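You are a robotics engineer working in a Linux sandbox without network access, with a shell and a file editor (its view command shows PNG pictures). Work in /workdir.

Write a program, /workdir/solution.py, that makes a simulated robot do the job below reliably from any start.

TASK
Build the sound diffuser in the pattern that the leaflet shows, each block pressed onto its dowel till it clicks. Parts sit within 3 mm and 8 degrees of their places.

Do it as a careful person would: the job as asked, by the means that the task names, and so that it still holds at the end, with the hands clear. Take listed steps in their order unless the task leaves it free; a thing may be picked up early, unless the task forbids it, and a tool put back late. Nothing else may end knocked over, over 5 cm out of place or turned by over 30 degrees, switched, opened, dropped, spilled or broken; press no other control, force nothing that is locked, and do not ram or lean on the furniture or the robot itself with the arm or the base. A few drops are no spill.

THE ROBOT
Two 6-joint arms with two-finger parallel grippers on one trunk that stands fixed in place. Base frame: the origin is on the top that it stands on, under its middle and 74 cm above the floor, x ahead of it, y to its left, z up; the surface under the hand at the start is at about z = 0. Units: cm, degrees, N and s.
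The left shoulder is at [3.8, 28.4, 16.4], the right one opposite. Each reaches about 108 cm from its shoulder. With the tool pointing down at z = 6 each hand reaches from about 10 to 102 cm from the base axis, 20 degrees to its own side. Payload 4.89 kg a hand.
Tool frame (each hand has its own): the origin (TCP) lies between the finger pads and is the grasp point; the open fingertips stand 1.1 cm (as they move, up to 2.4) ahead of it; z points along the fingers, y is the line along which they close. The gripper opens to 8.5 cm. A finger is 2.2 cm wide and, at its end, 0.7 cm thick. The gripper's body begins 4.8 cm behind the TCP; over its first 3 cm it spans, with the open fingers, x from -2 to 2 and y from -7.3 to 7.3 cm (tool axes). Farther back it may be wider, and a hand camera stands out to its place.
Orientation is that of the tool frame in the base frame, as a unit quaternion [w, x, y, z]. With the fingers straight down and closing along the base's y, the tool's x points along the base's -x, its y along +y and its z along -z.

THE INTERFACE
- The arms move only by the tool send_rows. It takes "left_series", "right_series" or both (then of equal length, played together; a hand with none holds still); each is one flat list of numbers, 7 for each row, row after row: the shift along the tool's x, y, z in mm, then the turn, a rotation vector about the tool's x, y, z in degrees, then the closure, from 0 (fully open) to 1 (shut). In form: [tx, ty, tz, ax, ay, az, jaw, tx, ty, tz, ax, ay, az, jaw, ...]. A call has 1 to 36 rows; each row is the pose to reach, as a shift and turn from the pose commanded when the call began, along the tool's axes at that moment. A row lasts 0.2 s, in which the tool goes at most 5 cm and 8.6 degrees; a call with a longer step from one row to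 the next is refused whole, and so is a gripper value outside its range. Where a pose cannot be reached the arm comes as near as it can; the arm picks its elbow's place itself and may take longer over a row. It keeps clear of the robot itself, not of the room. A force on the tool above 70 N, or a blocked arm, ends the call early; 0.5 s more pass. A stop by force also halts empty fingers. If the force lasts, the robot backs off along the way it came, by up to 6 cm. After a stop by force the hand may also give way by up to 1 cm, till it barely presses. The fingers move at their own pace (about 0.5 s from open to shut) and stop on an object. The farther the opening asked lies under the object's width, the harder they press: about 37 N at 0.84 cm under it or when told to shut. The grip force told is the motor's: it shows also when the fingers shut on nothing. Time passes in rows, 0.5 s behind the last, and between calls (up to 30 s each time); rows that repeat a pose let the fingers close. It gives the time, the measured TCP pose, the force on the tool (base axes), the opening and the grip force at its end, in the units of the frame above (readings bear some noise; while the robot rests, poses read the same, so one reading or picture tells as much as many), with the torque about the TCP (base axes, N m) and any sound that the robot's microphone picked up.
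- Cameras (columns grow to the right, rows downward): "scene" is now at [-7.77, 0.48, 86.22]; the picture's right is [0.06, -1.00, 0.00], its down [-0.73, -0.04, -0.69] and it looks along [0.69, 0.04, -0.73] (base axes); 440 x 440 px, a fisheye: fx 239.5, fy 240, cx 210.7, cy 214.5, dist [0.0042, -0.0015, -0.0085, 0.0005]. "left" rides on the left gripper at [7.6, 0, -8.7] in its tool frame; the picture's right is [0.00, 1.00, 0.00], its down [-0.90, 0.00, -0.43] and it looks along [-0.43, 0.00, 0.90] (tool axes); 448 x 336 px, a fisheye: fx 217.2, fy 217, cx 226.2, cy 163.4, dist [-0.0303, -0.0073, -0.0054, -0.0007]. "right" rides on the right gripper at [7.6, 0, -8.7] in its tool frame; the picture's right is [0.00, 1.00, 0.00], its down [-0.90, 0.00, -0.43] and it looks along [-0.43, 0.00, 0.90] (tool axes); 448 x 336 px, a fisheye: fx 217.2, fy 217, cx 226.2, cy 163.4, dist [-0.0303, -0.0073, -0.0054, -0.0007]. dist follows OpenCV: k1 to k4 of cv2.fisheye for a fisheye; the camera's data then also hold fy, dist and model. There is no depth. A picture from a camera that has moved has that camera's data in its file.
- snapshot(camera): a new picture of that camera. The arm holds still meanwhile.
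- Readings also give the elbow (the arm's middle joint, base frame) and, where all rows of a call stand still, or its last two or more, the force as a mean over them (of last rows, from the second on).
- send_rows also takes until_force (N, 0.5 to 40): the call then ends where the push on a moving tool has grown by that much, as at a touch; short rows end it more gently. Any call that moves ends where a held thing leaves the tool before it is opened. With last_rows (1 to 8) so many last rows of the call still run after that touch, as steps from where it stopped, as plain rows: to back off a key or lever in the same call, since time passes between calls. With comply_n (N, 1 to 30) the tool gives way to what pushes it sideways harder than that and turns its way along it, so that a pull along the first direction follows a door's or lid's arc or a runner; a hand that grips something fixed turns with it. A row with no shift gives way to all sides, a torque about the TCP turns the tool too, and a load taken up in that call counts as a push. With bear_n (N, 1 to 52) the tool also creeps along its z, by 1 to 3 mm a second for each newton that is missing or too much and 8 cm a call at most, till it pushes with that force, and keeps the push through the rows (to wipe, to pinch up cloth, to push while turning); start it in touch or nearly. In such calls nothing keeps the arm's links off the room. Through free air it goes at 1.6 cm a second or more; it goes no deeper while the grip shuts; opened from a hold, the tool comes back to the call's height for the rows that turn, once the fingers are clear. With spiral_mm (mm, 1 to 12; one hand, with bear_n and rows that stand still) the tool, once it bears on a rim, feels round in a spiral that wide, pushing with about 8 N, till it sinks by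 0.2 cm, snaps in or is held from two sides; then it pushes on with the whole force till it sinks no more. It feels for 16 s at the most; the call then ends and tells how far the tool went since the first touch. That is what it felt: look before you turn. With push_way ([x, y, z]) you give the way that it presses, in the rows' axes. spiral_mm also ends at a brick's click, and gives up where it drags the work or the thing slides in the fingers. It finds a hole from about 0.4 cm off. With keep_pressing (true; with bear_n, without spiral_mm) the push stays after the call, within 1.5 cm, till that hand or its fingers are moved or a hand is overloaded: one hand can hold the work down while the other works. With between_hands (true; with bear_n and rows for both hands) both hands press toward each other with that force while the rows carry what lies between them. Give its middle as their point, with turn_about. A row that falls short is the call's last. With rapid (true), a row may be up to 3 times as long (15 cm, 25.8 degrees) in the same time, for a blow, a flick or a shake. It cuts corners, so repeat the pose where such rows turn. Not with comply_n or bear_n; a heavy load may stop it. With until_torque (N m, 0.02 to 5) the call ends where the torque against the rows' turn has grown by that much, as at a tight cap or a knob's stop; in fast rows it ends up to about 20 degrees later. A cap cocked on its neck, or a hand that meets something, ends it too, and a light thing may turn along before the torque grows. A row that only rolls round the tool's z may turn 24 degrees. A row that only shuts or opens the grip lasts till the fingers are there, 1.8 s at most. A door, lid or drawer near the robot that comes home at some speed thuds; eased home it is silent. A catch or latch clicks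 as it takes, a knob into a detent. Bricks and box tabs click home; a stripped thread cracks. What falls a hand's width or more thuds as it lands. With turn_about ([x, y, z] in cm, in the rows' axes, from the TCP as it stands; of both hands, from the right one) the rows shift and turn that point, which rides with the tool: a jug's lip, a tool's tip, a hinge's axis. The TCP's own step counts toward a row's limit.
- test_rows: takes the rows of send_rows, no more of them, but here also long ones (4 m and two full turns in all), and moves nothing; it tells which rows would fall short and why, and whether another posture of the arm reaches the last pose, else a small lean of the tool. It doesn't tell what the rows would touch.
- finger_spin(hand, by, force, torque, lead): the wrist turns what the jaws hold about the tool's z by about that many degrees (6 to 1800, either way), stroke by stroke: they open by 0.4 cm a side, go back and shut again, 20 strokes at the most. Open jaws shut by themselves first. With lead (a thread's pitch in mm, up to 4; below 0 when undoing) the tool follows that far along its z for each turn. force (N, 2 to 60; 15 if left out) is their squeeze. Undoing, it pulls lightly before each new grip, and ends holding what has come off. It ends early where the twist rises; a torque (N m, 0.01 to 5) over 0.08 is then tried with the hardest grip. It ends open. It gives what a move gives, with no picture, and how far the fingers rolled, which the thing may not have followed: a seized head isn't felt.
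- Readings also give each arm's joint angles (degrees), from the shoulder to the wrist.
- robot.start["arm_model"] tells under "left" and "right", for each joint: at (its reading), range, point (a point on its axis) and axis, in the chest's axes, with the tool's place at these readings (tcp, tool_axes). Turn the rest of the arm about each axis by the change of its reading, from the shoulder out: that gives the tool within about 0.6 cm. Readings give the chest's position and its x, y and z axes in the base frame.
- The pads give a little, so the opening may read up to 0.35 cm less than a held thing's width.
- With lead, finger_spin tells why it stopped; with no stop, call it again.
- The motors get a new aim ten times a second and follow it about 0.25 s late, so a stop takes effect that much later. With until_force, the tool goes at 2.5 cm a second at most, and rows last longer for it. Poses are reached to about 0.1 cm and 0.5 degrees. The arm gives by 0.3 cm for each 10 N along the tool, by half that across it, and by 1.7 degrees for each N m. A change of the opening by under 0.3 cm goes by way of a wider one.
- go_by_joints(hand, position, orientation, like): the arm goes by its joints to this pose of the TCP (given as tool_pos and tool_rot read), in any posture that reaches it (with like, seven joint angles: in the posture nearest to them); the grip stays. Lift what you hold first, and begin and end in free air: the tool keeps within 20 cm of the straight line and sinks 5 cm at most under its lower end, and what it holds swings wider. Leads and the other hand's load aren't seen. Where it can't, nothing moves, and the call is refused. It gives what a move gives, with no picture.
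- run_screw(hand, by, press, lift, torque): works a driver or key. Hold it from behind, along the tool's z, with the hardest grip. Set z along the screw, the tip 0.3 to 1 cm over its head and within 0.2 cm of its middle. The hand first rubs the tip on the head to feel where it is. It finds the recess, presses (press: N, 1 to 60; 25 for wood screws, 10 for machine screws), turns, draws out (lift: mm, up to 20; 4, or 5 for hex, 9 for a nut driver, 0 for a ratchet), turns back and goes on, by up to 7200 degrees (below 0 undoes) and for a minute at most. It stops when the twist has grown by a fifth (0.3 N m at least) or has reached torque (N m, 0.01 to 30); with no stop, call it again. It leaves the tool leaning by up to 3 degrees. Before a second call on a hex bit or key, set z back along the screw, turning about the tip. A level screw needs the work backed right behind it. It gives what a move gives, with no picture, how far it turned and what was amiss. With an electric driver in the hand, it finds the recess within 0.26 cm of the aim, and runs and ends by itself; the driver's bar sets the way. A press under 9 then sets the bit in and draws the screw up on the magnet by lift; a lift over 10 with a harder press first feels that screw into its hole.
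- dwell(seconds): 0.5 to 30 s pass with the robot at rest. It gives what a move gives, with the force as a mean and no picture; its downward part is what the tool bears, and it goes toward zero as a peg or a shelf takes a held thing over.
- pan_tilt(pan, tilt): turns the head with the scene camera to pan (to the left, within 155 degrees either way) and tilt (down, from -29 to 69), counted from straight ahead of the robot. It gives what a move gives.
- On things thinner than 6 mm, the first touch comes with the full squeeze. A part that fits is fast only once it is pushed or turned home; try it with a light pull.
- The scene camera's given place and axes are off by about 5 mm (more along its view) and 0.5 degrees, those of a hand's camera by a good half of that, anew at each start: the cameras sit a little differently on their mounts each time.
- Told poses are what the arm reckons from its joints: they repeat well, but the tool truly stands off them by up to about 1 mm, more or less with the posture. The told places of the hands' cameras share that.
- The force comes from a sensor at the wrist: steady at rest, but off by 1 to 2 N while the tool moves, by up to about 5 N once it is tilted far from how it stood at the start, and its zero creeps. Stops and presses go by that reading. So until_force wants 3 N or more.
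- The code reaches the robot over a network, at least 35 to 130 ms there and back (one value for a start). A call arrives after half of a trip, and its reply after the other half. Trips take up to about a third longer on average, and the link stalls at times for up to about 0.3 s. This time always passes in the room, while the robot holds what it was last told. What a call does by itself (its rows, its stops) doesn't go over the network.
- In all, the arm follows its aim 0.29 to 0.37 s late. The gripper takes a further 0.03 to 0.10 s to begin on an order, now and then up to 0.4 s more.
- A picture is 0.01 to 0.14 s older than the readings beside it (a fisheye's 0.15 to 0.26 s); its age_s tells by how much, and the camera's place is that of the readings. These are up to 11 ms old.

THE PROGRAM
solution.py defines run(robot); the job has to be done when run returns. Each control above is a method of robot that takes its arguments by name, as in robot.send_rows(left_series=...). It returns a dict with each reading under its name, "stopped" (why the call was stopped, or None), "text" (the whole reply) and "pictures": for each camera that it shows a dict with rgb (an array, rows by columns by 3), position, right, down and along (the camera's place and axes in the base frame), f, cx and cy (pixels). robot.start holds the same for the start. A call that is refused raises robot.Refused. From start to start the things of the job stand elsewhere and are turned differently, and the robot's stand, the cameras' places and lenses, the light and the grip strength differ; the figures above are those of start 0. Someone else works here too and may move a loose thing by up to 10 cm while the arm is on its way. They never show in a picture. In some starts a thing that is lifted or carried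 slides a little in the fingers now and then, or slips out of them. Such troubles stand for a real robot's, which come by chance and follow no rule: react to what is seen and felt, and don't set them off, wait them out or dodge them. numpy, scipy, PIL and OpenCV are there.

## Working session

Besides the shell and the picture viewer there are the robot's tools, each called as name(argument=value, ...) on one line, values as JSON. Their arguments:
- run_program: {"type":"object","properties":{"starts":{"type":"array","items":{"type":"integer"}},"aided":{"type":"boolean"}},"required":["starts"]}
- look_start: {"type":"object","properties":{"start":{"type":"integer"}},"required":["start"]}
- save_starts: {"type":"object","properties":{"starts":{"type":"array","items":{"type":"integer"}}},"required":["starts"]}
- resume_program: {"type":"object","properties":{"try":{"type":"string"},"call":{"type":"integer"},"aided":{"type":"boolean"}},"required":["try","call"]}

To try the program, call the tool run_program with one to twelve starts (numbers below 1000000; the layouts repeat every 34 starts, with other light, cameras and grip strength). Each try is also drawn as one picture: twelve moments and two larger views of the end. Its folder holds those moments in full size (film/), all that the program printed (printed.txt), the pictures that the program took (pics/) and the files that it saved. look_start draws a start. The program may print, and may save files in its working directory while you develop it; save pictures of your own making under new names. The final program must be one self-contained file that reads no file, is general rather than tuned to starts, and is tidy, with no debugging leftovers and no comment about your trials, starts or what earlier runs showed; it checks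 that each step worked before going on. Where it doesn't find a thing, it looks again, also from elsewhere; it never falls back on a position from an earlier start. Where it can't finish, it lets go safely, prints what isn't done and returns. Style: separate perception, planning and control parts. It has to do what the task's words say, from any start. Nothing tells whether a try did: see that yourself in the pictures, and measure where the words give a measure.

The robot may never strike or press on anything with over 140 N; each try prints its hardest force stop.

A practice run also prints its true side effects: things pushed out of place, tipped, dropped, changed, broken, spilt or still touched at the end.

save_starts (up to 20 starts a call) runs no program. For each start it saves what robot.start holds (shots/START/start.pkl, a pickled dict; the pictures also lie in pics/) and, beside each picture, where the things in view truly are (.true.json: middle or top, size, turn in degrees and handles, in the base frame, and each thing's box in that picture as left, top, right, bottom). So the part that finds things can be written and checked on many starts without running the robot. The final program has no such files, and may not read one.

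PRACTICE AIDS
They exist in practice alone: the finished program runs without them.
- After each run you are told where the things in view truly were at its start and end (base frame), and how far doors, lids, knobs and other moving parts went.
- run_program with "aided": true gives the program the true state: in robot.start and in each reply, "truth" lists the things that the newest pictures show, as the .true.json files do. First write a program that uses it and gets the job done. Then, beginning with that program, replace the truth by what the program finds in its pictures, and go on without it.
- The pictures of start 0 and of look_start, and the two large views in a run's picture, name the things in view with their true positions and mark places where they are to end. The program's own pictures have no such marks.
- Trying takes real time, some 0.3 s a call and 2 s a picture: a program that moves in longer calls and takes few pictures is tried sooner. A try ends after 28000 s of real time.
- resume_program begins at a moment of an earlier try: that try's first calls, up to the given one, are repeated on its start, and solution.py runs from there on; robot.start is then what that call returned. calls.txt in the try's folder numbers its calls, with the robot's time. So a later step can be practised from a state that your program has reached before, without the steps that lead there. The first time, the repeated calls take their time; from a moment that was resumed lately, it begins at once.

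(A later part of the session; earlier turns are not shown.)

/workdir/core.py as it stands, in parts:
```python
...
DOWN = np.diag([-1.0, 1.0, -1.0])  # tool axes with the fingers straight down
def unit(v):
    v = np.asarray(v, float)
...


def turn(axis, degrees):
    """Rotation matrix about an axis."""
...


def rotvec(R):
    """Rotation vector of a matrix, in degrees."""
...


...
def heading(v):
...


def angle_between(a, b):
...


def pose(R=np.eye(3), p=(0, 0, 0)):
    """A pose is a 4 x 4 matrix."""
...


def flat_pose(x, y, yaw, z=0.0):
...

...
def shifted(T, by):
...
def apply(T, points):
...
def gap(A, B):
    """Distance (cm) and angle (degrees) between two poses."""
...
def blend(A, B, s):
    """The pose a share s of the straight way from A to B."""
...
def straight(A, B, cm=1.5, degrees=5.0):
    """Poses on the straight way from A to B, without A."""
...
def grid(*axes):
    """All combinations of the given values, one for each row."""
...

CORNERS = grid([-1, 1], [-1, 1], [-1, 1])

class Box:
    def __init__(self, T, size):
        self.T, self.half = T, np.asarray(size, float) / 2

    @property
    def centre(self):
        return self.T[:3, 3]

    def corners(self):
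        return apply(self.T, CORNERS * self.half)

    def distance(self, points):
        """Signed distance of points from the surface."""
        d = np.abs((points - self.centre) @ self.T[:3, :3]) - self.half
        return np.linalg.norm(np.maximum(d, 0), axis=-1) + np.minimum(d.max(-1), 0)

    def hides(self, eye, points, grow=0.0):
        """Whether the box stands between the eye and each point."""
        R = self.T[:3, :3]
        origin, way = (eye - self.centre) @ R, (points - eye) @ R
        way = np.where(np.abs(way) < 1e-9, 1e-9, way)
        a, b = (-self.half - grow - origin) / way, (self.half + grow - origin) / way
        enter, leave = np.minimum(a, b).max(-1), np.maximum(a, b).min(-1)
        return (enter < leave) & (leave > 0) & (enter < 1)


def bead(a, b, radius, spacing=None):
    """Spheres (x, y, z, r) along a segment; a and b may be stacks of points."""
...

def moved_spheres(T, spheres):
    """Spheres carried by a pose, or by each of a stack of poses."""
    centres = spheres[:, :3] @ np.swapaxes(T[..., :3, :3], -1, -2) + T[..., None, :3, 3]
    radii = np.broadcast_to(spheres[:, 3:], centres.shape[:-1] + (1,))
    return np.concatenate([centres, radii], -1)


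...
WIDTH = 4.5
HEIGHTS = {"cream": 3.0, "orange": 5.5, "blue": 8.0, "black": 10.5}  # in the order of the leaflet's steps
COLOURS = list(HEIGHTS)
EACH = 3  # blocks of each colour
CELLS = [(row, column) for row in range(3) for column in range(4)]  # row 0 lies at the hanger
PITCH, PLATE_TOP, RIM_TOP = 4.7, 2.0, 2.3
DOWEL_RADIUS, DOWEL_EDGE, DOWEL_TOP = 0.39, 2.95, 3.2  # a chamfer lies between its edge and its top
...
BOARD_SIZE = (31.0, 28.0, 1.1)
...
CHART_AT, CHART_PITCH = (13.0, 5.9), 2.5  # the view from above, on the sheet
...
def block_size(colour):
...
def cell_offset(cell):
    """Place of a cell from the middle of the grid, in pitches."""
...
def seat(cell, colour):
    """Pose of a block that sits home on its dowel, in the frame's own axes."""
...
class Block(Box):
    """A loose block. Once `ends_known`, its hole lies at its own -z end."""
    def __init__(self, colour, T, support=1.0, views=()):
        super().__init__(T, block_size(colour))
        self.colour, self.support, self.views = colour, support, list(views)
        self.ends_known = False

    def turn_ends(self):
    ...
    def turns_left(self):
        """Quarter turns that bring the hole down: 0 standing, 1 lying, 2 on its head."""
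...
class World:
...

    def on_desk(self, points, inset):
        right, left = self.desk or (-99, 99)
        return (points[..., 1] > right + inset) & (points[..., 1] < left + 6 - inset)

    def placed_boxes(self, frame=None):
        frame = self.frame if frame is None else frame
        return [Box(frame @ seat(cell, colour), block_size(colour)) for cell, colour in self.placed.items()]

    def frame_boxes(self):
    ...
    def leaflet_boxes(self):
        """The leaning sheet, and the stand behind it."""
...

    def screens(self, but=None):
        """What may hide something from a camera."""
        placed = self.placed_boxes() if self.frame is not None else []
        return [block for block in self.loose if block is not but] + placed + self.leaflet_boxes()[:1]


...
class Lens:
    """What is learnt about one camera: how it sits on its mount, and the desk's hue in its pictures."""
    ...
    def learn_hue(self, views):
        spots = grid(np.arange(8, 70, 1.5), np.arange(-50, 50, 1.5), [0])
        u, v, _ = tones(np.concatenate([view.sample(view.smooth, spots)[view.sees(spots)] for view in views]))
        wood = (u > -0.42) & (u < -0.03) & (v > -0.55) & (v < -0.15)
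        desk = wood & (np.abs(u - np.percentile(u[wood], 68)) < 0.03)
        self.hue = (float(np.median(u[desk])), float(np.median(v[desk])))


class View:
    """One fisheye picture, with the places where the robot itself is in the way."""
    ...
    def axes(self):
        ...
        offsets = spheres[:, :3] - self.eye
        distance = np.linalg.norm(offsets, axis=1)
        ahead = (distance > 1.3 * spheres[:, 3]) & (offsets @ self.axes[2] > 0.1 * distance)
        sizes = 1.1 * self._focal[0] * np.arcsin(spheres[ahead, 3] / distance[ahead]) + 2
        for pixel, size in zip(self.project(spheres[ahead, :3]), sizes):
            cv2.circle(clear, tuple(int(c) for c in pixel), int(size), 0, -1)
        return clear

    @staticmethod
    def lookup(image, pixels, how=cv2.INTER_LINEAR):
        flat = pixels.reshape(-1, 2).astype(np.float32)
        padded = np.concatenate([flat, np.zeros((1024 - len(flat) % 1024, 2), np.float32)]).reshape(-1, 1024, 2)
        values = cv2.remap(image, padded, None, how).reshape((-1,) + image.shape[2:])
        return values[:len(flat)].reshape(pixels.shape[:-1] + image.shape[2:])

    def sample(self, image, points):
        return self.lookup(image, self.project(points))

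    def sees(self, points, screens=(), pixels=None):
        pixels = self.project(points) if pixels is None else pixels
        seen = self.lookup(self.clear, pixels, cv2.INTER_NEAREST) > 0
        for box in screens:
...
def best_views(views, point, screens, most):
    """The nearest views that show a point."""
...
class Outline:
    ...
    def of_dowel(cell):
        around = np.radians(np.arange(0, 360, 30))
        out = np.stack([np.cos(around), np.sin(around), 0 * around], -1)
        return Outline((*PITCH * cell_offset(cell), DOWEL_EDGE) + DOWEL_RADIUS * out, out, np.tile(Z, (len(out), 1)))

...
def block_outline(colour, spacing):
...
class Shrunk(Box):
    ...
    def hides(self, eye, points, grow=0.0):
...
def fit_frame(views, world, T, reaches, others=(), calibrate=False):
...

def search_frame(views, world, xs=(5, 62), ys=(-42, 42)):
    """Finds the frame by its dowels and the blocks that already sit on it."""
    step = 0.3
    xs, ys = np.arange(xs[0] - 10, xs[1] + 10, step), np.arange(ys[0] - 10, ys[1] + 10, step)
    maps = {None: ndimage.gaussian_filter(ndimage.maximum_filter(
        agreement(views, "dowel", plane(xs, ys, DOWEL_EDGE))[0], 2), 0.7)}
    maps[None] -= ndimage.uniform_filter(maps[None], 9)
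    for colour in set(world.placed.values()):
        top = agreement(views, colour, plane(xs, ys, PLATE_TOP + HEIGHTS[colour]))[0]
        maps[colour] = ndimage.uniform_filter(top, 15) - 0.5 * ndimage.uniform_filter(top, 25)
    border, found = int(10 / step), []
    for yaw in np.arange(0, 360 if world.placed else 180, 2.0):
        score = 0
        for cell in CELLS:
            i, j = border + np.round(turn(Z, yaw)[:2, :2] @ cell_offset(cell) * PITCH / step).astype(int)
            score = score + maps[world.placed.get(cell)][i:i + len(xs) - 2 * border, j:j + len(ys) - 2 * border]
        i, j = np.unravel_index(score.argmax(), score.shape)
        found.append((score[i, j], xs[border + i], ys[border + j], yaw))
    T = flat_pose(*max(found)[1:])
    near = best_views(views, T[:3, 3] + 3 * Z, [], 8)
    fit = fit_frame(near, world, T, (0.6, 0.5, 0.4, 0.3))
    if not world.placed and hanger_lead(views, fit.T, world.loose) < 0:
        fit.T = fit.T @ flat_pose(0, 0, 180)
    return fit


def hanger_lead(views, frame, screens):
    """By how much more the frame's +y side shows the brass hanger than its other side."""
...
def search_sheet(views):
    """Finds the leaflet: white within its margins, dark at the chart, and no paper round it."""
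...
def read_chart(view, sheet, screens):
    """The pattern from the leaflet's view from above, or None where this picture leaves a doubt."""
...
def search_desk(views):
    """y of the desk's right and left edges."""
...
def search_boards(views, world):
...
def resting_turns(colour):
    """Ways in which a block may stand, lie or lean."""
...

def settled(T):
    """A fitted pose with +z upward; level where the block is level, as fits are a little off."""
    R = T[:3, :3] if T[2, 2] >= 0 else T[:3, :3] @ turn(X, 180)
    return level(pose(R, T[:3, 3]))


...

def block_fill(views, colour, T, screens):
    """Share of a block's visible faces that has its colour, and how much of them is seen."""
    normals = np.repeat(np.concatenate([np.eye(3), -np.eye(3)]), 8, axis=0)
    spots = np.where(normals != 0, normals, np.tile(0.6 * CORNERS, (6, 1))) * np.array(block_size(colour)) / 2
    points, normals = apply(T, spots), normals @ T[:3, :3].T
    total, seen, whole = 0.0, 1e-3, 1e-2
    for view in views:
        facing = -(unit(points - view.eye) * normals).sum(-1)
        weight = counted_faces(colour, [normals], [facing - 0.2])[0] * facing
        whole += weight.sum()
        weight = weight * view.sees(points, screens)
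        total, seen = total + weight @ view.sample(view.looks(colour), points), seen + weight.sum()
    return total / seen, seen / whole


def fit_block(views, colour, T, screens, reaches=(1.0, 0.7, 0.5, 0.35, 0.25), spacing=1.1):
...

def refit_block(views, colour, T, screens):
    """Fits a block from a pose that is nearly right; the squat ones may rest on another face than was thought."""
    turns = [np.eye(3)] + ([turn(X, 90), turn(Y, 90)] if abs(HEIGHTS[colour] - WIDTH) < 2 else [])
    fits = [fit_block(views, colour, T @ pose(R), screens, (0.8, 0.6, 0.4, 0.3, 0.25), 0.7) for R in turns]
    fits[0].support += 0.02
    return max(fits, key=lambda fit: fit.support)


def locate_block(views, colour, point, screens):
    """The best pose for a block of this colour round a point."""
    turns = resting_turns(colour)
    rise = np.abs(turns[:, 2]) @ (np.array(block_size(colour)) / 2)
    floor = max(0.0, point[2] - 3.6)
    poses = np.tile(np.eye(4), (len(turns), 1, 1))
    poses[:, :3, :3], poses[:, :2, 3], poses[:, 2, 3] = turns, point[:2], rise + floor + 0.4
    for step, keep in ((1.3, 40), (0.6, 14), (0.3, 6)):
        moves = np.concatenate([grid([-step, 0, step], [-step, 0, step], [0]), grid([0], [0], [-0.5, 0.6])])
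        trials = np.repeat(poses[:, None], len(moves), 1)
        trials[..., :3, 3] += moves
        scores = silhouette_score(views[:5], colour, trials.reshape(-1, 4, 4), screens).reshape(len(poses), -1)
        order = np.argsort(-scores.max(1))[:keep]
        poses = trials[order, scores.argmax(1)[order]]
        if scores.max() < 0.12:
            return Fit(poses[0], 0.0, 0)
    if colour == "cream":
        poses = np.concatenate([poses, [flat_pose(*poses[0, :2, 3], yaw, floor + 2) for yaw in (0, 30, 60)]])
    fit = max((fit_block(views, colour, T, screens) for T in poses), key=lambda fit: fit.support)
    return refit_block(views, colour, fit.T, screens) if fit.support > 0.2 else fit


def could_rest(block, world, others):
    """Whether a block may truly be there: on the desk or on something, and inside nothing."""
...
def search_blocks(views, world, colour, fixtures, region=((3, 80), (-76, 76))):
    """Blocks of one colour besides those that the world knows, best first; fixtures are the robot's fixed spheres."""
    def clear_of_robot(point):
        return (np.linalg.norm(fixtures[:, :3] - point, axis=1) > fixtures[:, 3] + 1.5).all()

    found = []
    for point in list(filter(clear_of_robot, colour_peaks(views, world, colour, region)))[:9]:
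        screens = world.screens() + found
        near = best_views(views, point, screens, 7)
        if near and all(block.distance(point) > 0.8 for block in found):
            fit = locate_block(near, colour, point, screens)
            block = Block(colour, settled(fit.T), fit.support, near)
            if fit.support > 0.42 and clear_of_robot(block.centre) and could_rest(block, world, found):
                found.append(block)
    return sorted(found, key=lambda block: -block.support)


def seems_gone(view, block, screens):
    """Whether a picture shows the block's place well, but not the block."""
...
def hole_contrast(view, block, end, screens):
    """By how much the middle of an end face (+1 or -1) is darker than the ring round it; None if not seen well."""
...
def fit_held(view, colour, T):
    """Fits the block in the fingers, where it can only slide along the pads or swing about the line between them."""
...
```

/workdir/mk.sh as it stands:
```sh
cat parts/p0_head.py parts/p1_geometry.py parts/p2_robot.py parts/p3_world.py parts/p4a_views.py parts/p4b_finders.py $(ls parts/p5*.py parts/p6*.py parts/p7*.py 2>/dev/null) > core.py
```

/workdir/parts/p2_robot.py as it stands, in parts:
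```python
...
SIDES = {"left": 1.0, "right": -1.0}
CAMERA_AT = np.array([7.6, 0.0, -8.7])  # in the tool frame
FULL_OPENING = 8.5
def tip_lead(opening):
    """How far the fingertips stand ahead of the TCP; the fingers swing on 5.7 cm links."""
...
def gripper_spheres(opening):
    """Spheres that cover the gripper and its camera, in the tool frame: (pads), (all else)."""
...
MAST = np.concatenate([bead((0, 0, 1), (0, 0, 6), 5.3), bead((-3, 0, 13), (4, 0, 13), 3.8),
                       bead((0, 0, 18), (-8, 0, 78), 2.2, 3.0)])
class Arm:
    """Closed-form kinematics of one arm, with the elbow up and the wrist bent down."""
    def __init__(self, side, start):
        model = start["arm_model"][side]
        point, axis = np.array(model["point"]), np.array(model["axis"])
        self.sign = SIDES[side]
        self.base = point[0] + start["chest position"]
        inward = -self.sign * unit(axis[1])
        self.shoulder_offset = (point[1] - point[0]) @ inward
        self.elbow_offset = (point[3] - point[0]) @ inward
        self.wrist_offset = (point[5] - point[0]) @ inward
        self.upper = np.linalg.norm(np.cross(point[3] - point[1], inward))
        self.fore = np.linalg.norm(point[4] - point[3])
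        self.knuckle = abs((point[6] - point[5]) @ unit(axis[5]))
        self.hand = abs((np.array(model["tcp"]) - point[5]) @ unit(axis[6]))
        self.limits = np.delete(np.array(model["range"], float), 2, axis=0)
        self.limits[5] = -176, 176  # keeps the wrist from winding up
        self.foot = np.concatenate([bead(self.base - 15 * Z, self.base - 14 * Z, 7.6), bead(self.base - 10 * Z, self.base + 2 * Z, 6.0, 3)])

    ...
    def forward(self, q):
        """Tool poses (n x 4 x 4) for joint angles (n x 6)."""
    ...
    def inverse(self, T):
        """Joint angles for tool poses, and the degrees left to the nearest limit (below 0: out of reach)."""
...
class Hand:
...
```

```bash
cd /workdir && python3 - <<'E'
p='parts/p2_robot.py'; s=open(p).read()
s=s.replace("        self.limits[5] = -176, 176  # keeps the wrist from winding up\n","")
open(p,'w').write(s)

p='parts/p1_geometry.py'; s=open(p).read()
s=s.replace('''CORNERS = grid(''','''def compass(n):
    """n level unit vectors, evenly spread."""
    angles = np.arange(n) * 2 * np.pi / n
    return np.stack([np.cos(angles), np.sin(angles), 0 * angles], -1)


def turn_onto(a, b):
    """The least rotation that takes the direction a to b."""
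    return turn(np.cross(a, b) + 1e-9 * X, angle_between(a, b))


CORNERS = grid(''')
s=s.replace('''    @property
    def centre(self):''','''    @staticmethod
    def between(low, high):
        return Box(pose(p=np.add(low, high) / 2), np.subtract(high, low))

    @property
    def centre(self):''')
s=s.replace('''def moved_spheres(T, spheres):''','''def grown(spheres, by):
    return spheres + (0, 0, 0, by)


def sphere_gap(a, b):
    """Least gap between two sets of spheres, or between those of two stacks."""
    squares = ((a[..., :3] ** 2).sum(-1)[..., :, None] + (b[..., :3] ** 2).sum(-1)[..., None, :]
               - 2 * a[..., :3] @ np.swapaxes(b[..., :3], -1, -2))
    return (np.sqrt(np.abs(squares)) - a[..., :, None, 3] - b[..., None, :, 3]).min((-1, -2))


def moved_spheres(T, spheres):''')
open(p,'w').write(s)

p='parts/p3_world.py'; s=open(p).read()
s=s.replace('''        self.ends_known = False
''','''        self.ends_known = self.ends_sought = self.examined = False
        self.moves = 0  # how often the robot has set it down
''')
s=s.replace('''    def on_desk(self''','''    def due(self):
        """The colour of the leaflet's step that is next; None when all are done."""
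        return next((colour for colour in COLOURS if list(self.placed.values()).count(colour) < EACH), None)

    def free_cells(self, colour):
        return [cell for cell in CELLS if self.pattern[cell] == colour and cell not in self.placed]

    def on_desk(self''')
s=s.replace('''        frame = self.frame if frame is None else frame
''','''        frame = self.frame if frame is None else frame
''')
old=s[s.index("    def screens(self"):]
s=s.replace(old,'''    def keep_out(self):
        """The neighbouring benches with what stands on them, and wherever the leaflet may be till it is found."""
        right, left = self.desk or (-50, 42)
        zones = [((-20, -150, 0), (100, right, 12.5)), ((-20, -150, 0), (100, right - 5, 31)),
                 ((-20, left + 8, 0), (100, 150, 7)), ((-20, left + 12, 0), (100, 150, 28))]
        if self.sheet is None:
            zones.append(((44, -45, 0), (100, 45, 27)))
        return [Box.between(*zone) for zone in zones]

    def standing_boxes(self):
        """All but the loose blocks."""
        return self.frame_boxes() + self.placed_boxes() + self.leaflet_boxes() + self.boards + self.keep_out()

    def screens(self, but=None):
        """What may hide something from a camera."""
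        return [block for block in self.loose if block is not but] + self.placed_boxes() + self.leaflet_boxes()[:1]
''')
open(p,'w').write(s)

p='parts/p4a_views.py'; s=open(p).read()
s=s.replace('''        around = np.radians(np.arange(0, 360, 30))
        out = np.stack([np.cos(around), np.sin(around), 0 * around], -1)
''','''        out = compass(12)
''')
open(p,'w').write(s)

p='parts/p4b_finders.py'; s=open(p).read()
s=s.replace('''    around = np.radians(np.arange(0, 360, 30))
    ring = np.stack([np.cos(around), np.sin(around), 0 * around], -1)
''','''    ring = compass(12)
''')
old=s[s.index("def settled("):s.index("def block_fill(")]
s=s.replace(old,'''def settled(block, world):
    """A fitted pose made level, and set on the desk or a board, where it nearly is so."""
    R = block.T[:3, :3]
    up = R[:, np.abs(R[2]).argmax()]
    up = up * np.sign(up[2])
    if angle_between(up, Z) > 3.5:
        return block.T
    T = pose(turn_onto(up, Z) @ R, block.centre)
    lowest = Box(T, 2 * block.half).corners()[:, 2].min()
    on_board = any(board.distance(block.centre * (1, 1, 0)) < 0.5 for board in world.boards)
    floor = BOARD_SIZE[2] if on_board else 0.0
    return shifted(T, (floor - lowest) * Z) if abs(floor - lowest) < 0.45 else T


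def steadiness(colour, T, supports):
    """1 for a pose in which a block is borne on all sides, less where it would hover or fall over."""
    outline = apply(T, block_outline(colour, 1.1).points)
    gaps = np.min([outline[:, 2]] + [box.distance(outline) for box in supports], axis=0)
    borne = (outline[gaps < 0.55] - T[:3, 3]) @ compass(8).T
    return 1.0 if borne.max(0, initial=-9).min() > -0.3 and gaps.min() > -0.7 else 0.72


''')
old=s[s.index("def refit_block("):s.index("    turns = resting_turns(colour)\n    rise")]
s=s.replace(old,'''def likeliest(fits, colour, supports):
    return max(fits, key=lambda fit: fit.support * steadiness(colour, fit.T, supports))


def refit_block(views, colour, T, screens, supports):
    """Fits a block from a pose that is nearly right; the squat ones may rest on another face than was thought."""
    turns = [np.eye(3)] + ([turn(X, 90), turn(Y, 90)] if abs(HEIGHTS[colour] - WIDTH) < 2 else [])
    fits = [fit_block(views, colour, T @ pose(R), screens, (0.8, 0.6, 0.4, 0.3, 0.25), 0.7) for R in turns]
    fits[0].support += 0.02
    return likeliest(fits, colour, supports)


def locate_block(views, colour, point, screens, supports):
    """The best pose for a block of this colour round a point."""
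''')
s=s.replace('''        poses = np.concatenate([poses, [flat_pose(*poses[0, :2, 3], yaw, floor + 2) for yaw in (0, 30, 60)]])
    fit = max((fit_block(views, colour, T, screens) for T in poses), key=lambda fit: fit.support)
    return refit_block(views, colour, fit.T, screens) if fit.support > 0.2 else fit
''','''        upright = [flat_pose(*xy, yaw, floor + 2) for xy in (poses[0, :2, 3], point[:2]) for yaw in (0, 30, 60)]
        poses = np.concatenate([poses[:4], upright])
    fit = likeliest([fit_block(views, colour, T, screens) for T in poses], colour, supports)
    return refit_block(views, colour, fit.T, screens, supports) if fit.support > 0.2 else fit
''')
s=s.replace('''            fit = locate_block(near, colour, point, screens)
            block = Block(colour, settled(fit.T), fit.support, near)
            if fit.support > 0.42 and clear_of_robot(block.centre) and could_rest(block, world, found):
                found.append(block)
''','''            supports = screens + world.boards + world.frame_boxes()
            fit = locate_block(near, colour, point, screens, supports)
            block = Block(colour, fit.T, fit.support * steadiness(colour, fit.T, supports) * min(1, 0.4 + 0.3 * len(near)), near)
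            if fit.support > 0.42 and clear_of_robot(block.centre) and could_rest(block, world, found):
                block.T = settled(block, world)
                if block.T[2, 2] < 0:
                    block.turn_ends()
                found.append(block)
''')
s=s.replace('''def search_frame(''','''def track_frame(view, world, others=()):
    """The frame's pose from one picture, or None where it isn't about where it was."""
    fit = fit_frame([view], world, world.frame, (0.6, 0.45, 0.3, 0.2, 0.15), others)
    rivals = [fit_frame([view], world, fit.T @ pose(p=PITCH * way), (0.15,), others).support for way in compass(4)]
    return fit.T if fit.count > 40 and fit.support > max(0.5, *rivals) and gap(fit.T, world.frame)[0] < 1.5 else None


def search_frame(''')
open(p,'w').write(s)
E
cat > parts/p5_planning.py <<'E'
# ======================================================================================
# Planning
# ======================================================================================
TRAVEL_HEIGHT = 15.0  # fingers and loads travel above the tallest block
TRAVEL_MARGIN = 2.0
GRASP_MARGIN = 0.25
MOST_TILT = 62.0  # of the tool from straight down
RELEASE_OPENING = 5.6
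RESTING = (np.eye(3), turn(Y, 90), turn(Y, -90), turn(Y, 180))  # standing, lying either way, on its head
PARKED = ((-5, 60, 55, 90, 0), (-10, 35, 25, 90, 0))  # joints 2 to 6
NO_SPHERES = np.zeros((0, 4))


def other(side):
    return next(name for name in SIDES if name != side)


def tilt(R):
    """Degrees by which the fingers lean from straight down."""
    return angle_between(R[:3, 2], -Z)


def backed(T, by):
    return shifted(T, -by * T[:3, 2])


def load_spheres(colour, grasp, radius=0.0):
    """Spheres along the edges of a held block, in the tool frame."""
    points = apply(inverse(grasp), block_outline(colour, 1.5).points)
    return np.column_stack([points, np.full(len(points), radius)])


@functools.lru_cache(maxsize=None)
def grasps(colour):
    """(cost, tool pose in the block's axes) for each way to hold a block, with the fingers closing along its y."""
    block, found = Box(np.eye(4), block_size(colour)), []
    for pitch in (0, 180, *(sign * a for a in (15, 32, 45, 58, 75, 90, 105, 122, 135, 148, 165) for sign in (1, -1))):
        R = turn(Y, pitch) @ DOWN
        side, _, end = np.sign(np.round(-R[:, 2], 3))
        endwise = abs(R[2, 2]) > 0.9
        holds = ((0, 1.8, 0), (0.3, 0.95, 0)) if endwise else ((0, 2.3, 0), (0.2, 1.5, 0), (0.2, 2.3, 0.7), (0.4, 1.5, 0.7))
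        for cost, inset, aside in holds:
            pinch = np.array([side * aside, 0, end * max(block.half[2] - inset, 0)])
            grasp = backed(pose(R, pinch), tip_lead(WIDTH) - 1.0)
            palm = moved_spheres(grasp, gripper_spheres(WIDTH)[1])
            if (block.distance(palm[:, :3]) - palm[:, 3]).min() > 0.15 and not any(np.allclose(grasp, g) for _, g in found):
                found.append((cost, grasp))
    return found


@dataclass
class Move:
    """A route to a pose in free air, from where the hand looks and then goes on to its goal."""
    side: str
    legs: list
    goal: np.ndarray = None
    opening: float = None
    block: Block = None
    cell: tuple = None

    @property
    def ready(self):
        return self.legs[-1][-1]


class Planner:
    def __init__(self, arms, hands, world):
        self.arms, self.hands, self.world = arms, hands, world
        self.failures = []  # (side, tool pose) that didn't work out
        self.hold_yaw = True  # till it is known what stands near the shoulders

    # ---- collisions

    def joints(self, side):
        return self.arms[side].inverse(self.hands[side].T)[0][0]

    def body_spheres(self, side):
        return self.arms[side].spheres(self.hands[side].T, self.hands[side].opening)[0]

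    def fixtures(self):
        return np.concatenate([MAST] + [arm.foot for arm in self.arms.values()])

    def load(self, side):
        hand = self.hands[side]
        return load_spheres(hand.block.colour, hand.grasp) if hand.block else NO_SPHERES

    def free_yaws(self, side):
        """The span through which the first joint turns without sweeping a block away with the shoulder housing."""
        yaws = np.arange(-125.0, 126)
        now = self.joints(side)[0]
        if self.hold_yaw:
            return now - 1, now + 1
        housing = self.arms[side].links(np.pad(yaws[:, None], ((0, 0), (0, 5))))[0]
        room = np.full(len(yaws), 9.0)
        for box in self.world.loose + self.world.placed_boxes():
            room = np.minimum(room, (box.distance(housing[..., :3]) - housing[..., 3]).min(1))
        blocked = yaws[(room < min(0.5, np.interp(now, yaws, room) - 0.05)) & (np.abs(yaws - now) > 0.5)]
        return blocked[blocked < now].max(initial=-126), blocked[blocked > now].min(initial=126)

    def clearance(self, side, poses, opening, load=NO_SPHERES, margin=0.0, but=None, beside=NO_SPHERES):
        """For each tool pose, the room that is left beyond the margin; below 0 it collides or is out of reach."""
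        poses = np.reshape(poses, (-1, 4, 4))
        arm = self.arms[side]
        q, spare = arm.inverse(poses)
        low, high = self.free_yaws(side)
        result = np.full(len(poses), -9.0)
        reached = (spare > 1.5) & (q[:, 0] > low) & (q[:, 0] < high)
        if not reached.any():
            return result
        housing, upper, fore, wrist = arm.links(q[reached])
        pads, rest = gripper_spheres(round(opening, 1))
        hand = moved_spheres(poses[reached], grown(np.concatenate([pads, grown(rest, 0.2), load]), margin))
        links = grown(np.concatenate([upper, fore, wrist], 1), 1.0)
        moving = np.concatenate([hand, links], 1)
        room = np.minimum((hand[..., 2] - hand[..., 3]).min(1), 3.0)
        index, spheres = np.repeat(np.arange(len(moving)), moving.shape[1]), moving.reshape(-1, 4)
        for box in [block for block in self.world.loose if block is not but] + self.world.standing_boxes():
            reach = np.abs(box.T[:3, :3]) @ box.half + 3
            near = np.flatnonzero(spheres[:, 2] - spheres[:, 3] < box.centre[2] + reach[2])
            near = near[(np.abs(spheres[near, :2] - box.centre[:2]) < reach[:2] + spheres[near, 3:]).all(1)]
            np.minimum.at(room, index[near], box.distance(spheres[near, :3]) - spheres[near, 3])
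        coarse = grown(hand[:, ::2], 1.0 - 0.5 * margin)
        outer = np.concatenate([coarse, links[:, upper.shape[1]:]], 1)
        gaps = [room, sphere_gap(outer, np.concatenate([MAST, self.arms[other(side)].foot])),
                sphere_gap(np.concatenate([coarse, grown(wrist, 1.0)], 1), np.concatenate([housing, upper[:, :6]], 1)),
                sphere_gap(coarse, arm.foot), sphere_gap(coarse, fore)]
        if len(beside):
            gaps.append(sphere_gap(np.concatenate([outer, upper, housing], 1), beside) - 2)
        result[reached] = np.min(gaps, axis=0)
        return result

    def effort(self, side, poses):
        """Cost of taking a hand to each pose: far joint travel, reaching across, joints near their limits, past failures."""
        poses = np.reshape(poses, (-1, 4, 4))
        q, spare = self.arms[side].inverse(poses)
        cost = (np.abs(q - self.joints(side)).max(1) / 250 + 0.04 * np.maximum(20 - spare, 0)
                + 0.03 * np.maximum(-SIDES[side] * poses[:, 1, 3], 0))
        for failed_side, T in self.failures:
            if failed_side == side:
                alike = (poses[:, :3, :3] * T[:3, :3]).sum((1, 2)) > 2.75
                cost += 0.8 * (alike & (np.linalg.norm(poses[:, :3, 3] - T[:3, 3], axis=1) < 3))
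        return cost

    # ---- routes

    def swing(self, side, A, B):
        """Poses on the way from A to B by the joints, with an even climb."""
        arm = self.arms[side]
        start, end = arm.inverse([A, B])[0]
        share = np.linspace(0, 1, 2 + int(max(np.abs(end - start).max() / 6, np.abs(end - start)[:3].max() / 2)))[1:]
        poses = arm.forward(start + share[:, None] * (end - start))
        poses[:, 2, 3] = A[2, 3] + share * (B[2, 3] - A[2, 3])
        poses[-1] = B
        return poses

    def route(self, side, goal, beside=NO_SPHERES):
        """Legs that take a hand up, across and down to a pose; None if there are none."""
        hand, arm, load = self.hands[side], self.arms[side], self.load(side)
        carried = np.concatenate([*gripper_spheres(round(hand.opening, 1)), load])

        def room(poses):
            return self.clearance(side, poses, hand.opening, load, TRAVEL_MARGIN, beside=beside).min()

        def raised(poses, height):
            poses = np.array(poses)
            spheres = moved_spheres(poses, carried)
            poses[..., 2, 3] += np.maximum(height - (spheres[..., 2] - spheres[..., 3]).min(-1), 0)
            return poses

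        tightest = min(0.0, room(hand.T) - 0.05)
        distance, angle = gap(hand.T, goal)
        if distance < 5 and angle < 20 and room(straight(hand.T, goal)) >= tightest:
            return [straight(hand.T, goal)]
        for height, detour in ((TRAVEL_HEIGHT, False), (22, False), (30, False), (36, False), (22, True), (36, True)):
            stops = list(raised([hand.T, goal], height))
            if detour:
                stops[1:1] = arm.forward(np.array([(yaw, 0, 85, 85, 90, roll) for yaw, *_, roll in arm.inverse(stops)[0]]))
            legs = [list(raised(self.swing(side, A, B), height)) for A, B in zip(stops, stops[1:])]
            legs = [straight(hand.T, stops[0]), *legs, straight(stops[-1], goal)]
            if room(legs[0]) >= tightest and room(np.concatenate(legs[1:])[1:]) >= 0:
                return legs
        return None

    def free_pose(self, side, poses, opening, load=NO_SPHERES):
        """The first of the poses that has the room needed for travel."""
        room = self.clearance(side, poses, opening, load, TRAVEL_MARGIN)
        return poses[int(np.argmax(room > 0.05))] if room.max() > 0.05 else None

    def is_parked(self, side):
        return any(np.abs(self.joints(side)[1:] - shape).max() < 3 for shape in PARKED)

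    def parking(self, side, needed=NO_SPHERES):
        """A route to a raised rest that keeps off the spheres which the other arm needs."""
        arm = self.arms[side]
        yaws = [self.joints(side)[0], *np.arange(-75.0, 91, 15)]
        options = sorted((abs(yaw + 15) / 50 + k, (yaw, *shape)) for yaw in yaws for k, shape in enumerate(PARKED))
        poses = arm.forward(np.array([q for _, q in options]))
        for T in poses[self.clearance(side, poses, self.hands[side].opening, margin=TRAVEL_MARGIN) > 0]:
            if not len(needed) or sphere_gap(arm.spheres(T, FULL_OPENING)[0], needed) > 3:
                legs = self.route(side, T, beside=self.body_spheres(other(side)))
                if legs:
                    return legs
        return None

    def swept(self, move):
        """Spheres that the arm fills in a move."""
        poses = np.concatenate(move.legs + ([] if move.goal is None else [straight(move.ready, move.goal)]))
        poses = np.concatenate([poses[::3], [move.ready], poses[-1:]])
        load = moved_spheres(poses, self.load(move.side))
        return np.concatenate([self.arms[move.side].spheres(poses, FULL_OPENING), load], 1).reshape(-1, 4)

    # ---- where to look from

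    def viewpoint(self, point, distance, way=Z, spread=20, sides=SIDES, unlike=(), but=None):
        """A move to where a hand's camera sees a point, if it can be from the given way and unlike the given views."""
        onto = turn_onto(Z, way)
        ways = [(0, unit(way))] + [(0.45 * k, onto @ turn(axis, k * spread) @ Z) for k in (1, 2) for axis in compass(8)]
        screens = [box for box in self.world.screens(but) if box.distance(point) > 0]
        costs, poses = [], []
        for cost, out in ways:
            eye = point + distance * out
            hidden = any(box.hides(eye, point + 0.5 * CORNERS, 0.3).any() for box in screens)
            if angle_between(out, Z) < 60 and not hidden:
                for roll in range(0, 360, 45):
                    R = turn_onto(Z, out) @ turn(Z, roll) @ DOWN @ turn(Y, 15)
                    costs.append(cost + sum(1.2 * max(0, 1 - angle_between(view.eye - point, out) / 35)
                                            + 0.8 * max(0, 1 - angle_between(view.axes[0], R[:, 1]) / 110) for view in unlike))
                    poses.append(pose(R, eye - R @ CAMERA_AT))
        trials = [(cost + 0.3 * self.is_parked(side), side, T) for side in sides if poses and not self.hands[other(side)].block
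                  for cost, T, room in zip(costs + self.effort(side, poses), poses, self.clearance(
                      side, poses, self.hands[side].opening, self.load(side), TRAVEL_MARGIN)) if room > 0]
        tries = 0
        for _, side, T in sorted(trials, key=lambda trial: trial[0]):
            arm = self.arms[side]
            own = np.concatenate([part[0] for part in arm.links(arm.inverse(T)[0])[:2]] + [self.fixtures()])
            if sphere_gap(bead(apply(T, CAMERA_AT), point, 1.0, 2.0)[:-1], own) > 0:
                legs, tries = self.route(side, T), tries + 1
                if legs or tries == 8:
                    return legs and Move(side, legs)
        return None

    # ---- picking

    def pick(self, block, purpose):
        """A move to take a block: to "seat" it, to "turn" it a quarter nearer to upright, or to "shift" it."""
        trials = []
        for side in SIDES:
            options = []
            for cost, grasp in grasps(block.colour):
                tools = [block.T @ flat_pose(0, 0, spin) @ grasp for spin in (0, 90, 180, 270)]
                tools = [T for T in tools if tilt(T) <= MOST_TILT]
                later = self.later_cost(side, block, grasp, purpose) if tools else None
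                if later is not None:
                    options += [(cost + later + (tilt(T) / 60) ** 2, T) for T in tools]
            if not options:
                continue
            costs, tools = (np.array(column) for column in zip(*options))
            costs += self.effort(side, tools)
            shut = self.clearance(side, tools, WIDTH, but=block)
            costs, tools, shut = (values[shut > GRASP_MARGIN] for values in (costs, tools, shut))
            for narrowness, opening in ((0, 7.4), (0.3, 6.4), (0.8, 5.6)) if len(tools) else ():
                room = self.clearance(side, tools, opening, but=block)
                total = costs + narrowness + np.maximum(1.2 - room, 0) + np.maximum(0.6 - shut, 0)
                trials += [(cost, side, T, opening) for cost, T, r in zip(total, tools, room) if r > GRASP_MARGIN]
        routes = 0
        for _, side, T, opening in sorted(trials, key=lambda trial: trial[0]):
            ready = self.free_pose(side, [backed(T, by) for by in (7, 10, 13, 17)], FULL_OPENING)
            if (ready is not None and self.clearance(side, straight(ready, T), opening, but=block).min() > GRASP_MARGIN
                    and self.lift(side, T, block)):
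                legs, routes = self.route(side, ready), routes + 1
                if legs or routes == 6:
                    return legs and Move(side, legs, T, opening, block)
        return None

    def later_cost(self, side, block, grasp, purpose):
        """What a grasp costs when the block is put down again; None if it doesn't serve the purpose."""
        if purpose == "seat":
            return tilt(grasp) / 10 if self.seatings(side, block.colour, grasp) else None
        for R in RESTING:
            gain = block.turns_left() - Block(block.colour, pose(R)).turns_left()
            if gain >= (purpose == "turn") and tilt(R @ grasp[:3, :3]) <= MOST_TILT:
                return (tilt(R @ grasp[:3, :3]) / 60) ** 2 - gain
        return None

    def lift(self, side, tool, block):
        """Poses that lift a block clear of its neighbours: straight up, or else back the way the hand came."""
        grasp = inverse(block.T) @ tool
        for way in (Z, unit(Z - tool[:3, 2]), -tool[:3, 2]):
            poses = [shifted(tool, by * way) for by in np.arange(1.0, 12)]
            if self.clearance(side, poses, WIDTH, load_spheres(block.colour, grasp, -0.6), but=block).min() > 0.1:
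                return poses
        return None

    def hindrances(self, blocks):
        """Loose blocks that may keep the arms from these, the likeliest first."""
        def nearness(block):
            to_base = min(np.hypot(*(block.centre - arm.base)[:2]) for arm in self.arms.values())
            tall = block.corners()[:, 2].max() > 7
            return min(*(np.linalg.norm(block.centre - target.centre) for target in blocks if target is not block),
                       self.world.frame_boxes()[0].distance(block.centre) + 2, to_base - 12 if tall else 99)

        return sorted((block for block in self.world.loose if nearness(block) < 16), key=nearness)

    def next_pick(self):
        """The block to take next: one off the frame, one of the colour that is due, or one that is in their way."""
        world = self.world
        due = sorted((block for block in world.loose if block.colour == world.due()), key=Block.turns_left)

        def useful(block):
            return self.pick(block, "turn" if block.turns_left() else "seat")

        for block in world.loose:
            outline = apply(block.T, block_outline(block.colour, 1.1).points)
            if world.frame_boxes()[0].distance(outline * (1, 1, 0)).min() < 0.3:
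                move = (block in due and useful(block)) or self.pick(block, "shift")
                if move:
                    return move
        for block in due:
            move = useful(block) or (block.moves < 4 and block.turns_left() == 0 and not block.moves and self.pick(block, "shift"))
            if move:
                return move
        hindrances = self.hindrances(due) if due else []
        for block in hindrances:
            world.loose.remove(block)
            helps = any(useful(target) for target in due if target is not block)
            world.loose.append(block)
            move = helps and self.pick(block, "shift")
            if move:
                return move
        return next(filter(None, (self.pick(block, "shift") for block in sorted(due + hindrances, key=lambda b: b.moves))), None)

    # ---- putting down

    def seatings(self, side, colour, grasp):
        """(cost, cell, tool pose) for each way to press a block home that is held so."""
        if tilt(grasp) > 20:
            return []
        world = self.world
        cells = [cell for cell in world.free_cells(colour) for _ in range(4)]
        tools = np.array([world.frame @ seat(cell, colour) @ flat_pose(0, 0, 90 * k) @ grasp for k, cell in enumerate(cells)])
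        if not cells:
            return []
        room = np.min([self.clearance(side, [shifted(T, by * Z) for T in tools], opening)
                       for opening, by in ((WIDTH, 0), (RELEASE_OPENING, 0), (RELEASE_OPENING, 3), (WIDTH, 7))], axis=0)
        eyes = tools[:, :2, :3] @ CAMERA_AT + tools[:, :2, 3]
        to_base = np.min([np.linalg.norm(tools[:, :2, 3] - arm.base[:2], axis=1) for arm in self.arms.values()], axis=0)
        costs = (self.effort(side, tools) + 0.06 * np.linalg.norm(eyes - world.frame[:2, 3], axis=1)
                 + np.maximum(1.0 - room, 0) + 0.5 * np.maximum(27 - to_base, 0))
        return sorted((trial for trial, r in zip(zip(costs, cells, tools), room) if r > 0.2), key=lambda trial: trial[0])

    def seating(self, side):
        """A move to over a free dowel for the held block."""
        hand, world = self.hands[side], self.world
        colour = hand.block.colour
        tallest = max([DOWEL_TOP - PLATE_TOP] + [HEIGHTS[placed] for placed in world.placed.values()])
        for _, cell, T in self.seatings(side, colour, hand.grasp)[:6]:
            column = apply(T, self.load(side)[:, :3])[None] + np.arange(0, 12, 2.0)[:, None, None] * Z
            if any(block.distance(column).min() < 0.3 for block in world.loose):
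                continue
            ready = self.free_pose(side, [shifted(T, (tallest + by) * Z) for by in (2.5, 5.5, 9, 13)], WIDTH, self.load(side))
            legs = ready is not None and self.route(side, ready)
            if legs:
                return Move(side, legs, T, cell=cell)
        return None

    def descent(self, move):
        """Tool poses from over a cell to just over its dowel, each as far from the neighbours as can be."""
        world = self.world
        neighbours = [(PLATE_TOP + HEIGHTS[colour], PITCH * (cell_offset(cell) - cell_offset(move.cell)))
                      for cell, colour in world.placed.items() if np.abs(np.subtract(cell, move.cell)).max() == 1]
        shifts = grid(np.linspace(-0.3, 0.3, 7), np.linspace(-0.3, 0.3, 7))
        stops = []
        for level in sorted({top for top, _ in neighbours}, reverse=True):
            gaps = np.min([np.abs(place - shifts).max(1) for top, place in neighbours if top >= level], axis=0)
            best = shifts[(gaps - 0.1 * np.linalg.norm(shifts, axis=1)).argmax()]
            stops += [(*best, level + 0.8), (*best, level - 0.5)]
        stops.append((0, 0, DOWEL_TOP + 0.4))
        return [shifted(move.goal, world.frame[:3, :3] @ stop - PLATE_TOP * Z) for stop in stops]

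    def free_spots(self, near, radius):
        """(cost, point) of flat places with room for a block and the hand."""
        world = self.world
        spots = grid(np.arange(16, 66, 2.5), np.arange(world.desk[0] + 10, world.desk[1] - 7, 2.5), [0])
        flat = np.ones(len(spots), bool)
        for board in world.boards:
            edge = Box(board.T, (*BOARD_SIZE[:2], 99)).distance(spots)
            flat &= np.abs(edge) > radius + 0.8
            spots[edge < 0, 2] = BOARD_SIZE[2]
        boxes = world.loose + world.frame_boxes() + world.leaflet_boxes()
        room = np.min([box.distance(spots + 3 * Z) for box in boxes], axis=0) - radius
        to_base = np.min([np.linalg.norm(spots[:, :2] - arm.base[:2], axis=1) for arm in self.arms.values()], axis=0)
        costs = (0.4 * np.maximum(7 - room, 0) + 0.3 * np.maximum(11 - world.frame_boxes()[0].distance(spots), 0)
                 + 0.3 * np.maximum(32 - to_base, 0) + 0.025 * np.linalg.norm(spots[:, :2] - near[:2], axis=1))
        usable = flat & (room > 1.5) & (to_base > 26)
        chosen = []
        for cost, spot in sorted(zip(costs[usable], spots[usable]), key=lambda pair: pair[0]):
            if len(chosen) < 20 and all(np.linalg.norm(spot - taken) > 4.5 for _, taken in chosen):
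                chosen.append((cost, spot))
        return chosen

    def set_down(self, side):
        """A move to over a free spot, where the held block comes to rest as near to upright as the grasp lets it."""
        hand = self.hands[side]
        for R in RESTING:
            if tilt(R @ hand.grasp[:3, :3]) > MOST_TILT + 8:
                continue
            extent = np.abs(R) @ hand.block.half
            options = [(cost, pose(turn(Z, yaw) @ R, spot + extent[2] * Z) @ hand.grasp)
                       for cost, spot in self.free_spots(hand.T[:3, 3], np.hypot(*extent[:2])) for yaw in range(0, 360, 30)]
            if not options:
                continue
            costs, tools = (np.array(column) for column in zip(*options))
            room = np.min([self.clearance(side, [backed(T, by) for T in tools], opening)
                           for opening, by in ((WIDTH, 0), (7.0, 0), (7.0, 4), (7.0, 9))], axis=0)
            costs += self.effort(side, tools) + np.maximum(1.5 - room, 0)
            for i in [i for i in np.argsort(costs) if room[i] > GRASP_MARGIN][:12]:
                ready = self.free_pose(side, [shifted(tools[i], by * Z) for by in (3, 6, 10, 14)], WIDTH, self.load(side))
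                legs = ready is not None and self.route(side, ready)
                if legs:
                    return Move(side, legs, tools[i])
        return None


E
cat > parts/p6_control.py <<'E'
# ======================================================================================
# Control
# ======================================================================================
class Setback(Exception):
    """A step didn't work out; the job looks again and plans anew."""


class Stuck(Exception):
    """The job can't go on."""


def paced(start, leg, stride):
    """One pose for each row along a leg: at most `stride` cm or its like in degrees, and eased at both ends."""
    path = [start, *leg]
    lengths = np.cumsum([0] + [max(d, a / 1.65, 1e-6) for d, a in map(gap, path, path[1:])])
    if lengths[-1] < 1e-3:
        return []
    pace = np.ones(int(np.ceil(lengths[-1] / stride)) + 1)
    pace[[0, -1]] = 0.5
    marks = np.cumsum(pace) / pace.sum() * lengths[-1]
    after = np.minimum(np.searchsorted(lengths, marks), len(path) - 1)
    return [blend(path[i - 1], path[i], (mark - lengths[i - 1]) / (lengths[i] - lengths[i - 1])) for mark, i in zip(marks, after)]


class Body:
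    """Moves the arms and takes the pictures."""

    def __init__(self, robot):
        self.robot, self.reading = robot, robot.start
        self.arms = {side: Arm(side, robot.start) for side in SIDES}
        self.hands = {side: Hand(self.measured(side)) for side in SIDES}
        self.lenses = {camera: Lens() for camera in (*SIDES, "scene")}
        self.jaws = dict.fromkeys(SIDES, 0.0)
        self.clicked = False

    def measured(self, side):
        w, x, y, z = self.reading[side + "_tool_rot"]
        return pose(Rotation.from_quat([x, y, z, w]).as_matrix(), self.reading[side + "_tool_pos"])

    def width(self, side):
        return self.reading[side + "_grip_width"]

    def holds_block(self, side):
        return self.jaws[side] == 1 and abs(self.width(side) - WIDTH) < 0.4

    def send(self, side, poses, **options):
        """One call of rows; tells whether it ran to its end."""
        hand = self.hands[side]
        rows = []
        for T in poses:
            step = inverse(hand.T) @ T
            rows += [*(10 * step[:3, 3]), *rotvec(step[:3, :3]), self.jaws[side]]
        try:
            self.reading = self.robot.send_rows(**{side + "_series": [float(value) for value in rows]}, **options)
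        except self.robot.Refused as refusal:
            raise Setback(f"a move was refused: {refusal}")
        self.clicked |= "snap" in str(self.reading.get("heard"))
        stopped = self.reading["stopped"]
        hand.T = self.measured(side) if stopped or "bear_n" in options else poses[-1]
        return not stopped

    def follow(self, side, legs, stride=4.6, **options):
        """Runs along legs of poses; tells whether the hand got to their end."""
        poses = [self.hands[side].T]
        for leg in legs:
            poses += paced(poses[-1], leg, stride)
        poses = poses[1:] + poses[-1:]
        while poses:
            count = 1
            while count < min(36, len(poses)) and gap(self.hands[side].T, poses[count])[1] < 100:
                count += 1
            if not self.send(side, poses[:count], **options):
                return False
            poses = poses[count:]
        return True

    def travel(self, side, legs, stride=4.6):
        """Runs along legs through free air."""
        arrived = self.follow(side, legs, stride)
        hand = self.hands[side]
        distance, angle = gap(self.measured(side), hand.T)
        if distance > 0.15 or angle > 0.8:
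            hand.T = self.measured(side)
        if not arrived or distance > 1.5 or angle > 5:
            raise Setback(f"the {side} hand didn't arrive: {self.reading['stopped']}")

    def feel(self, side, poses, force, stride=0.5):
        """Runs slowly along poses; tells whether the hand met that force on the way."""
        return not self.follow(side, [poses], stride, until_force=force)

    def search_hole(self, side):
        """Feels round for the dowel with the held block, and presses it on."""
        down = [float(value) for value in -Z @ self.hands[side].T[:3, :3]]
        self.send(side, [self.hands[side].T] * 5, bear_n=12, spiral_mm=4, push_way=down)

    def relax(self, side):
        """Takes the push off the hand, which stays where it is."""
        self.send(side, [self.measured(side)] * 2)

    def grip(self, side, opening):
        self.jaws[side] = 1 - opening / FULL_OPENING
        self.send(side, [self.hands[side].T])
        self.hands[side].opening = WIDTH if self.holds_block(side) else max(opening, self.width(side))

    def turn_head(self, pan, tilt_down):
        self.reading = self.robot.pan_tilt(pan=pan, tilt=tilt_down)

    def view(self, camera, picture):
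        spheres = [MAST]
        for side, arm in self.arms.items():
            spheres += [arm.foot, arm.spheres(self.measured(side), self.width(side))[0]]
        return View(picture, self.lenses[camera], np.concatenate(spheres))

    def look(self, camera):
        return self.view(camera, self.robot.snapshot(camera=camera)["pictures"][camera])


def go(body, planner, move):
    """Runs the route of a move, once the other arm has made way for all of it."""
    idle, needed = other(move.side), planner.swept(move)
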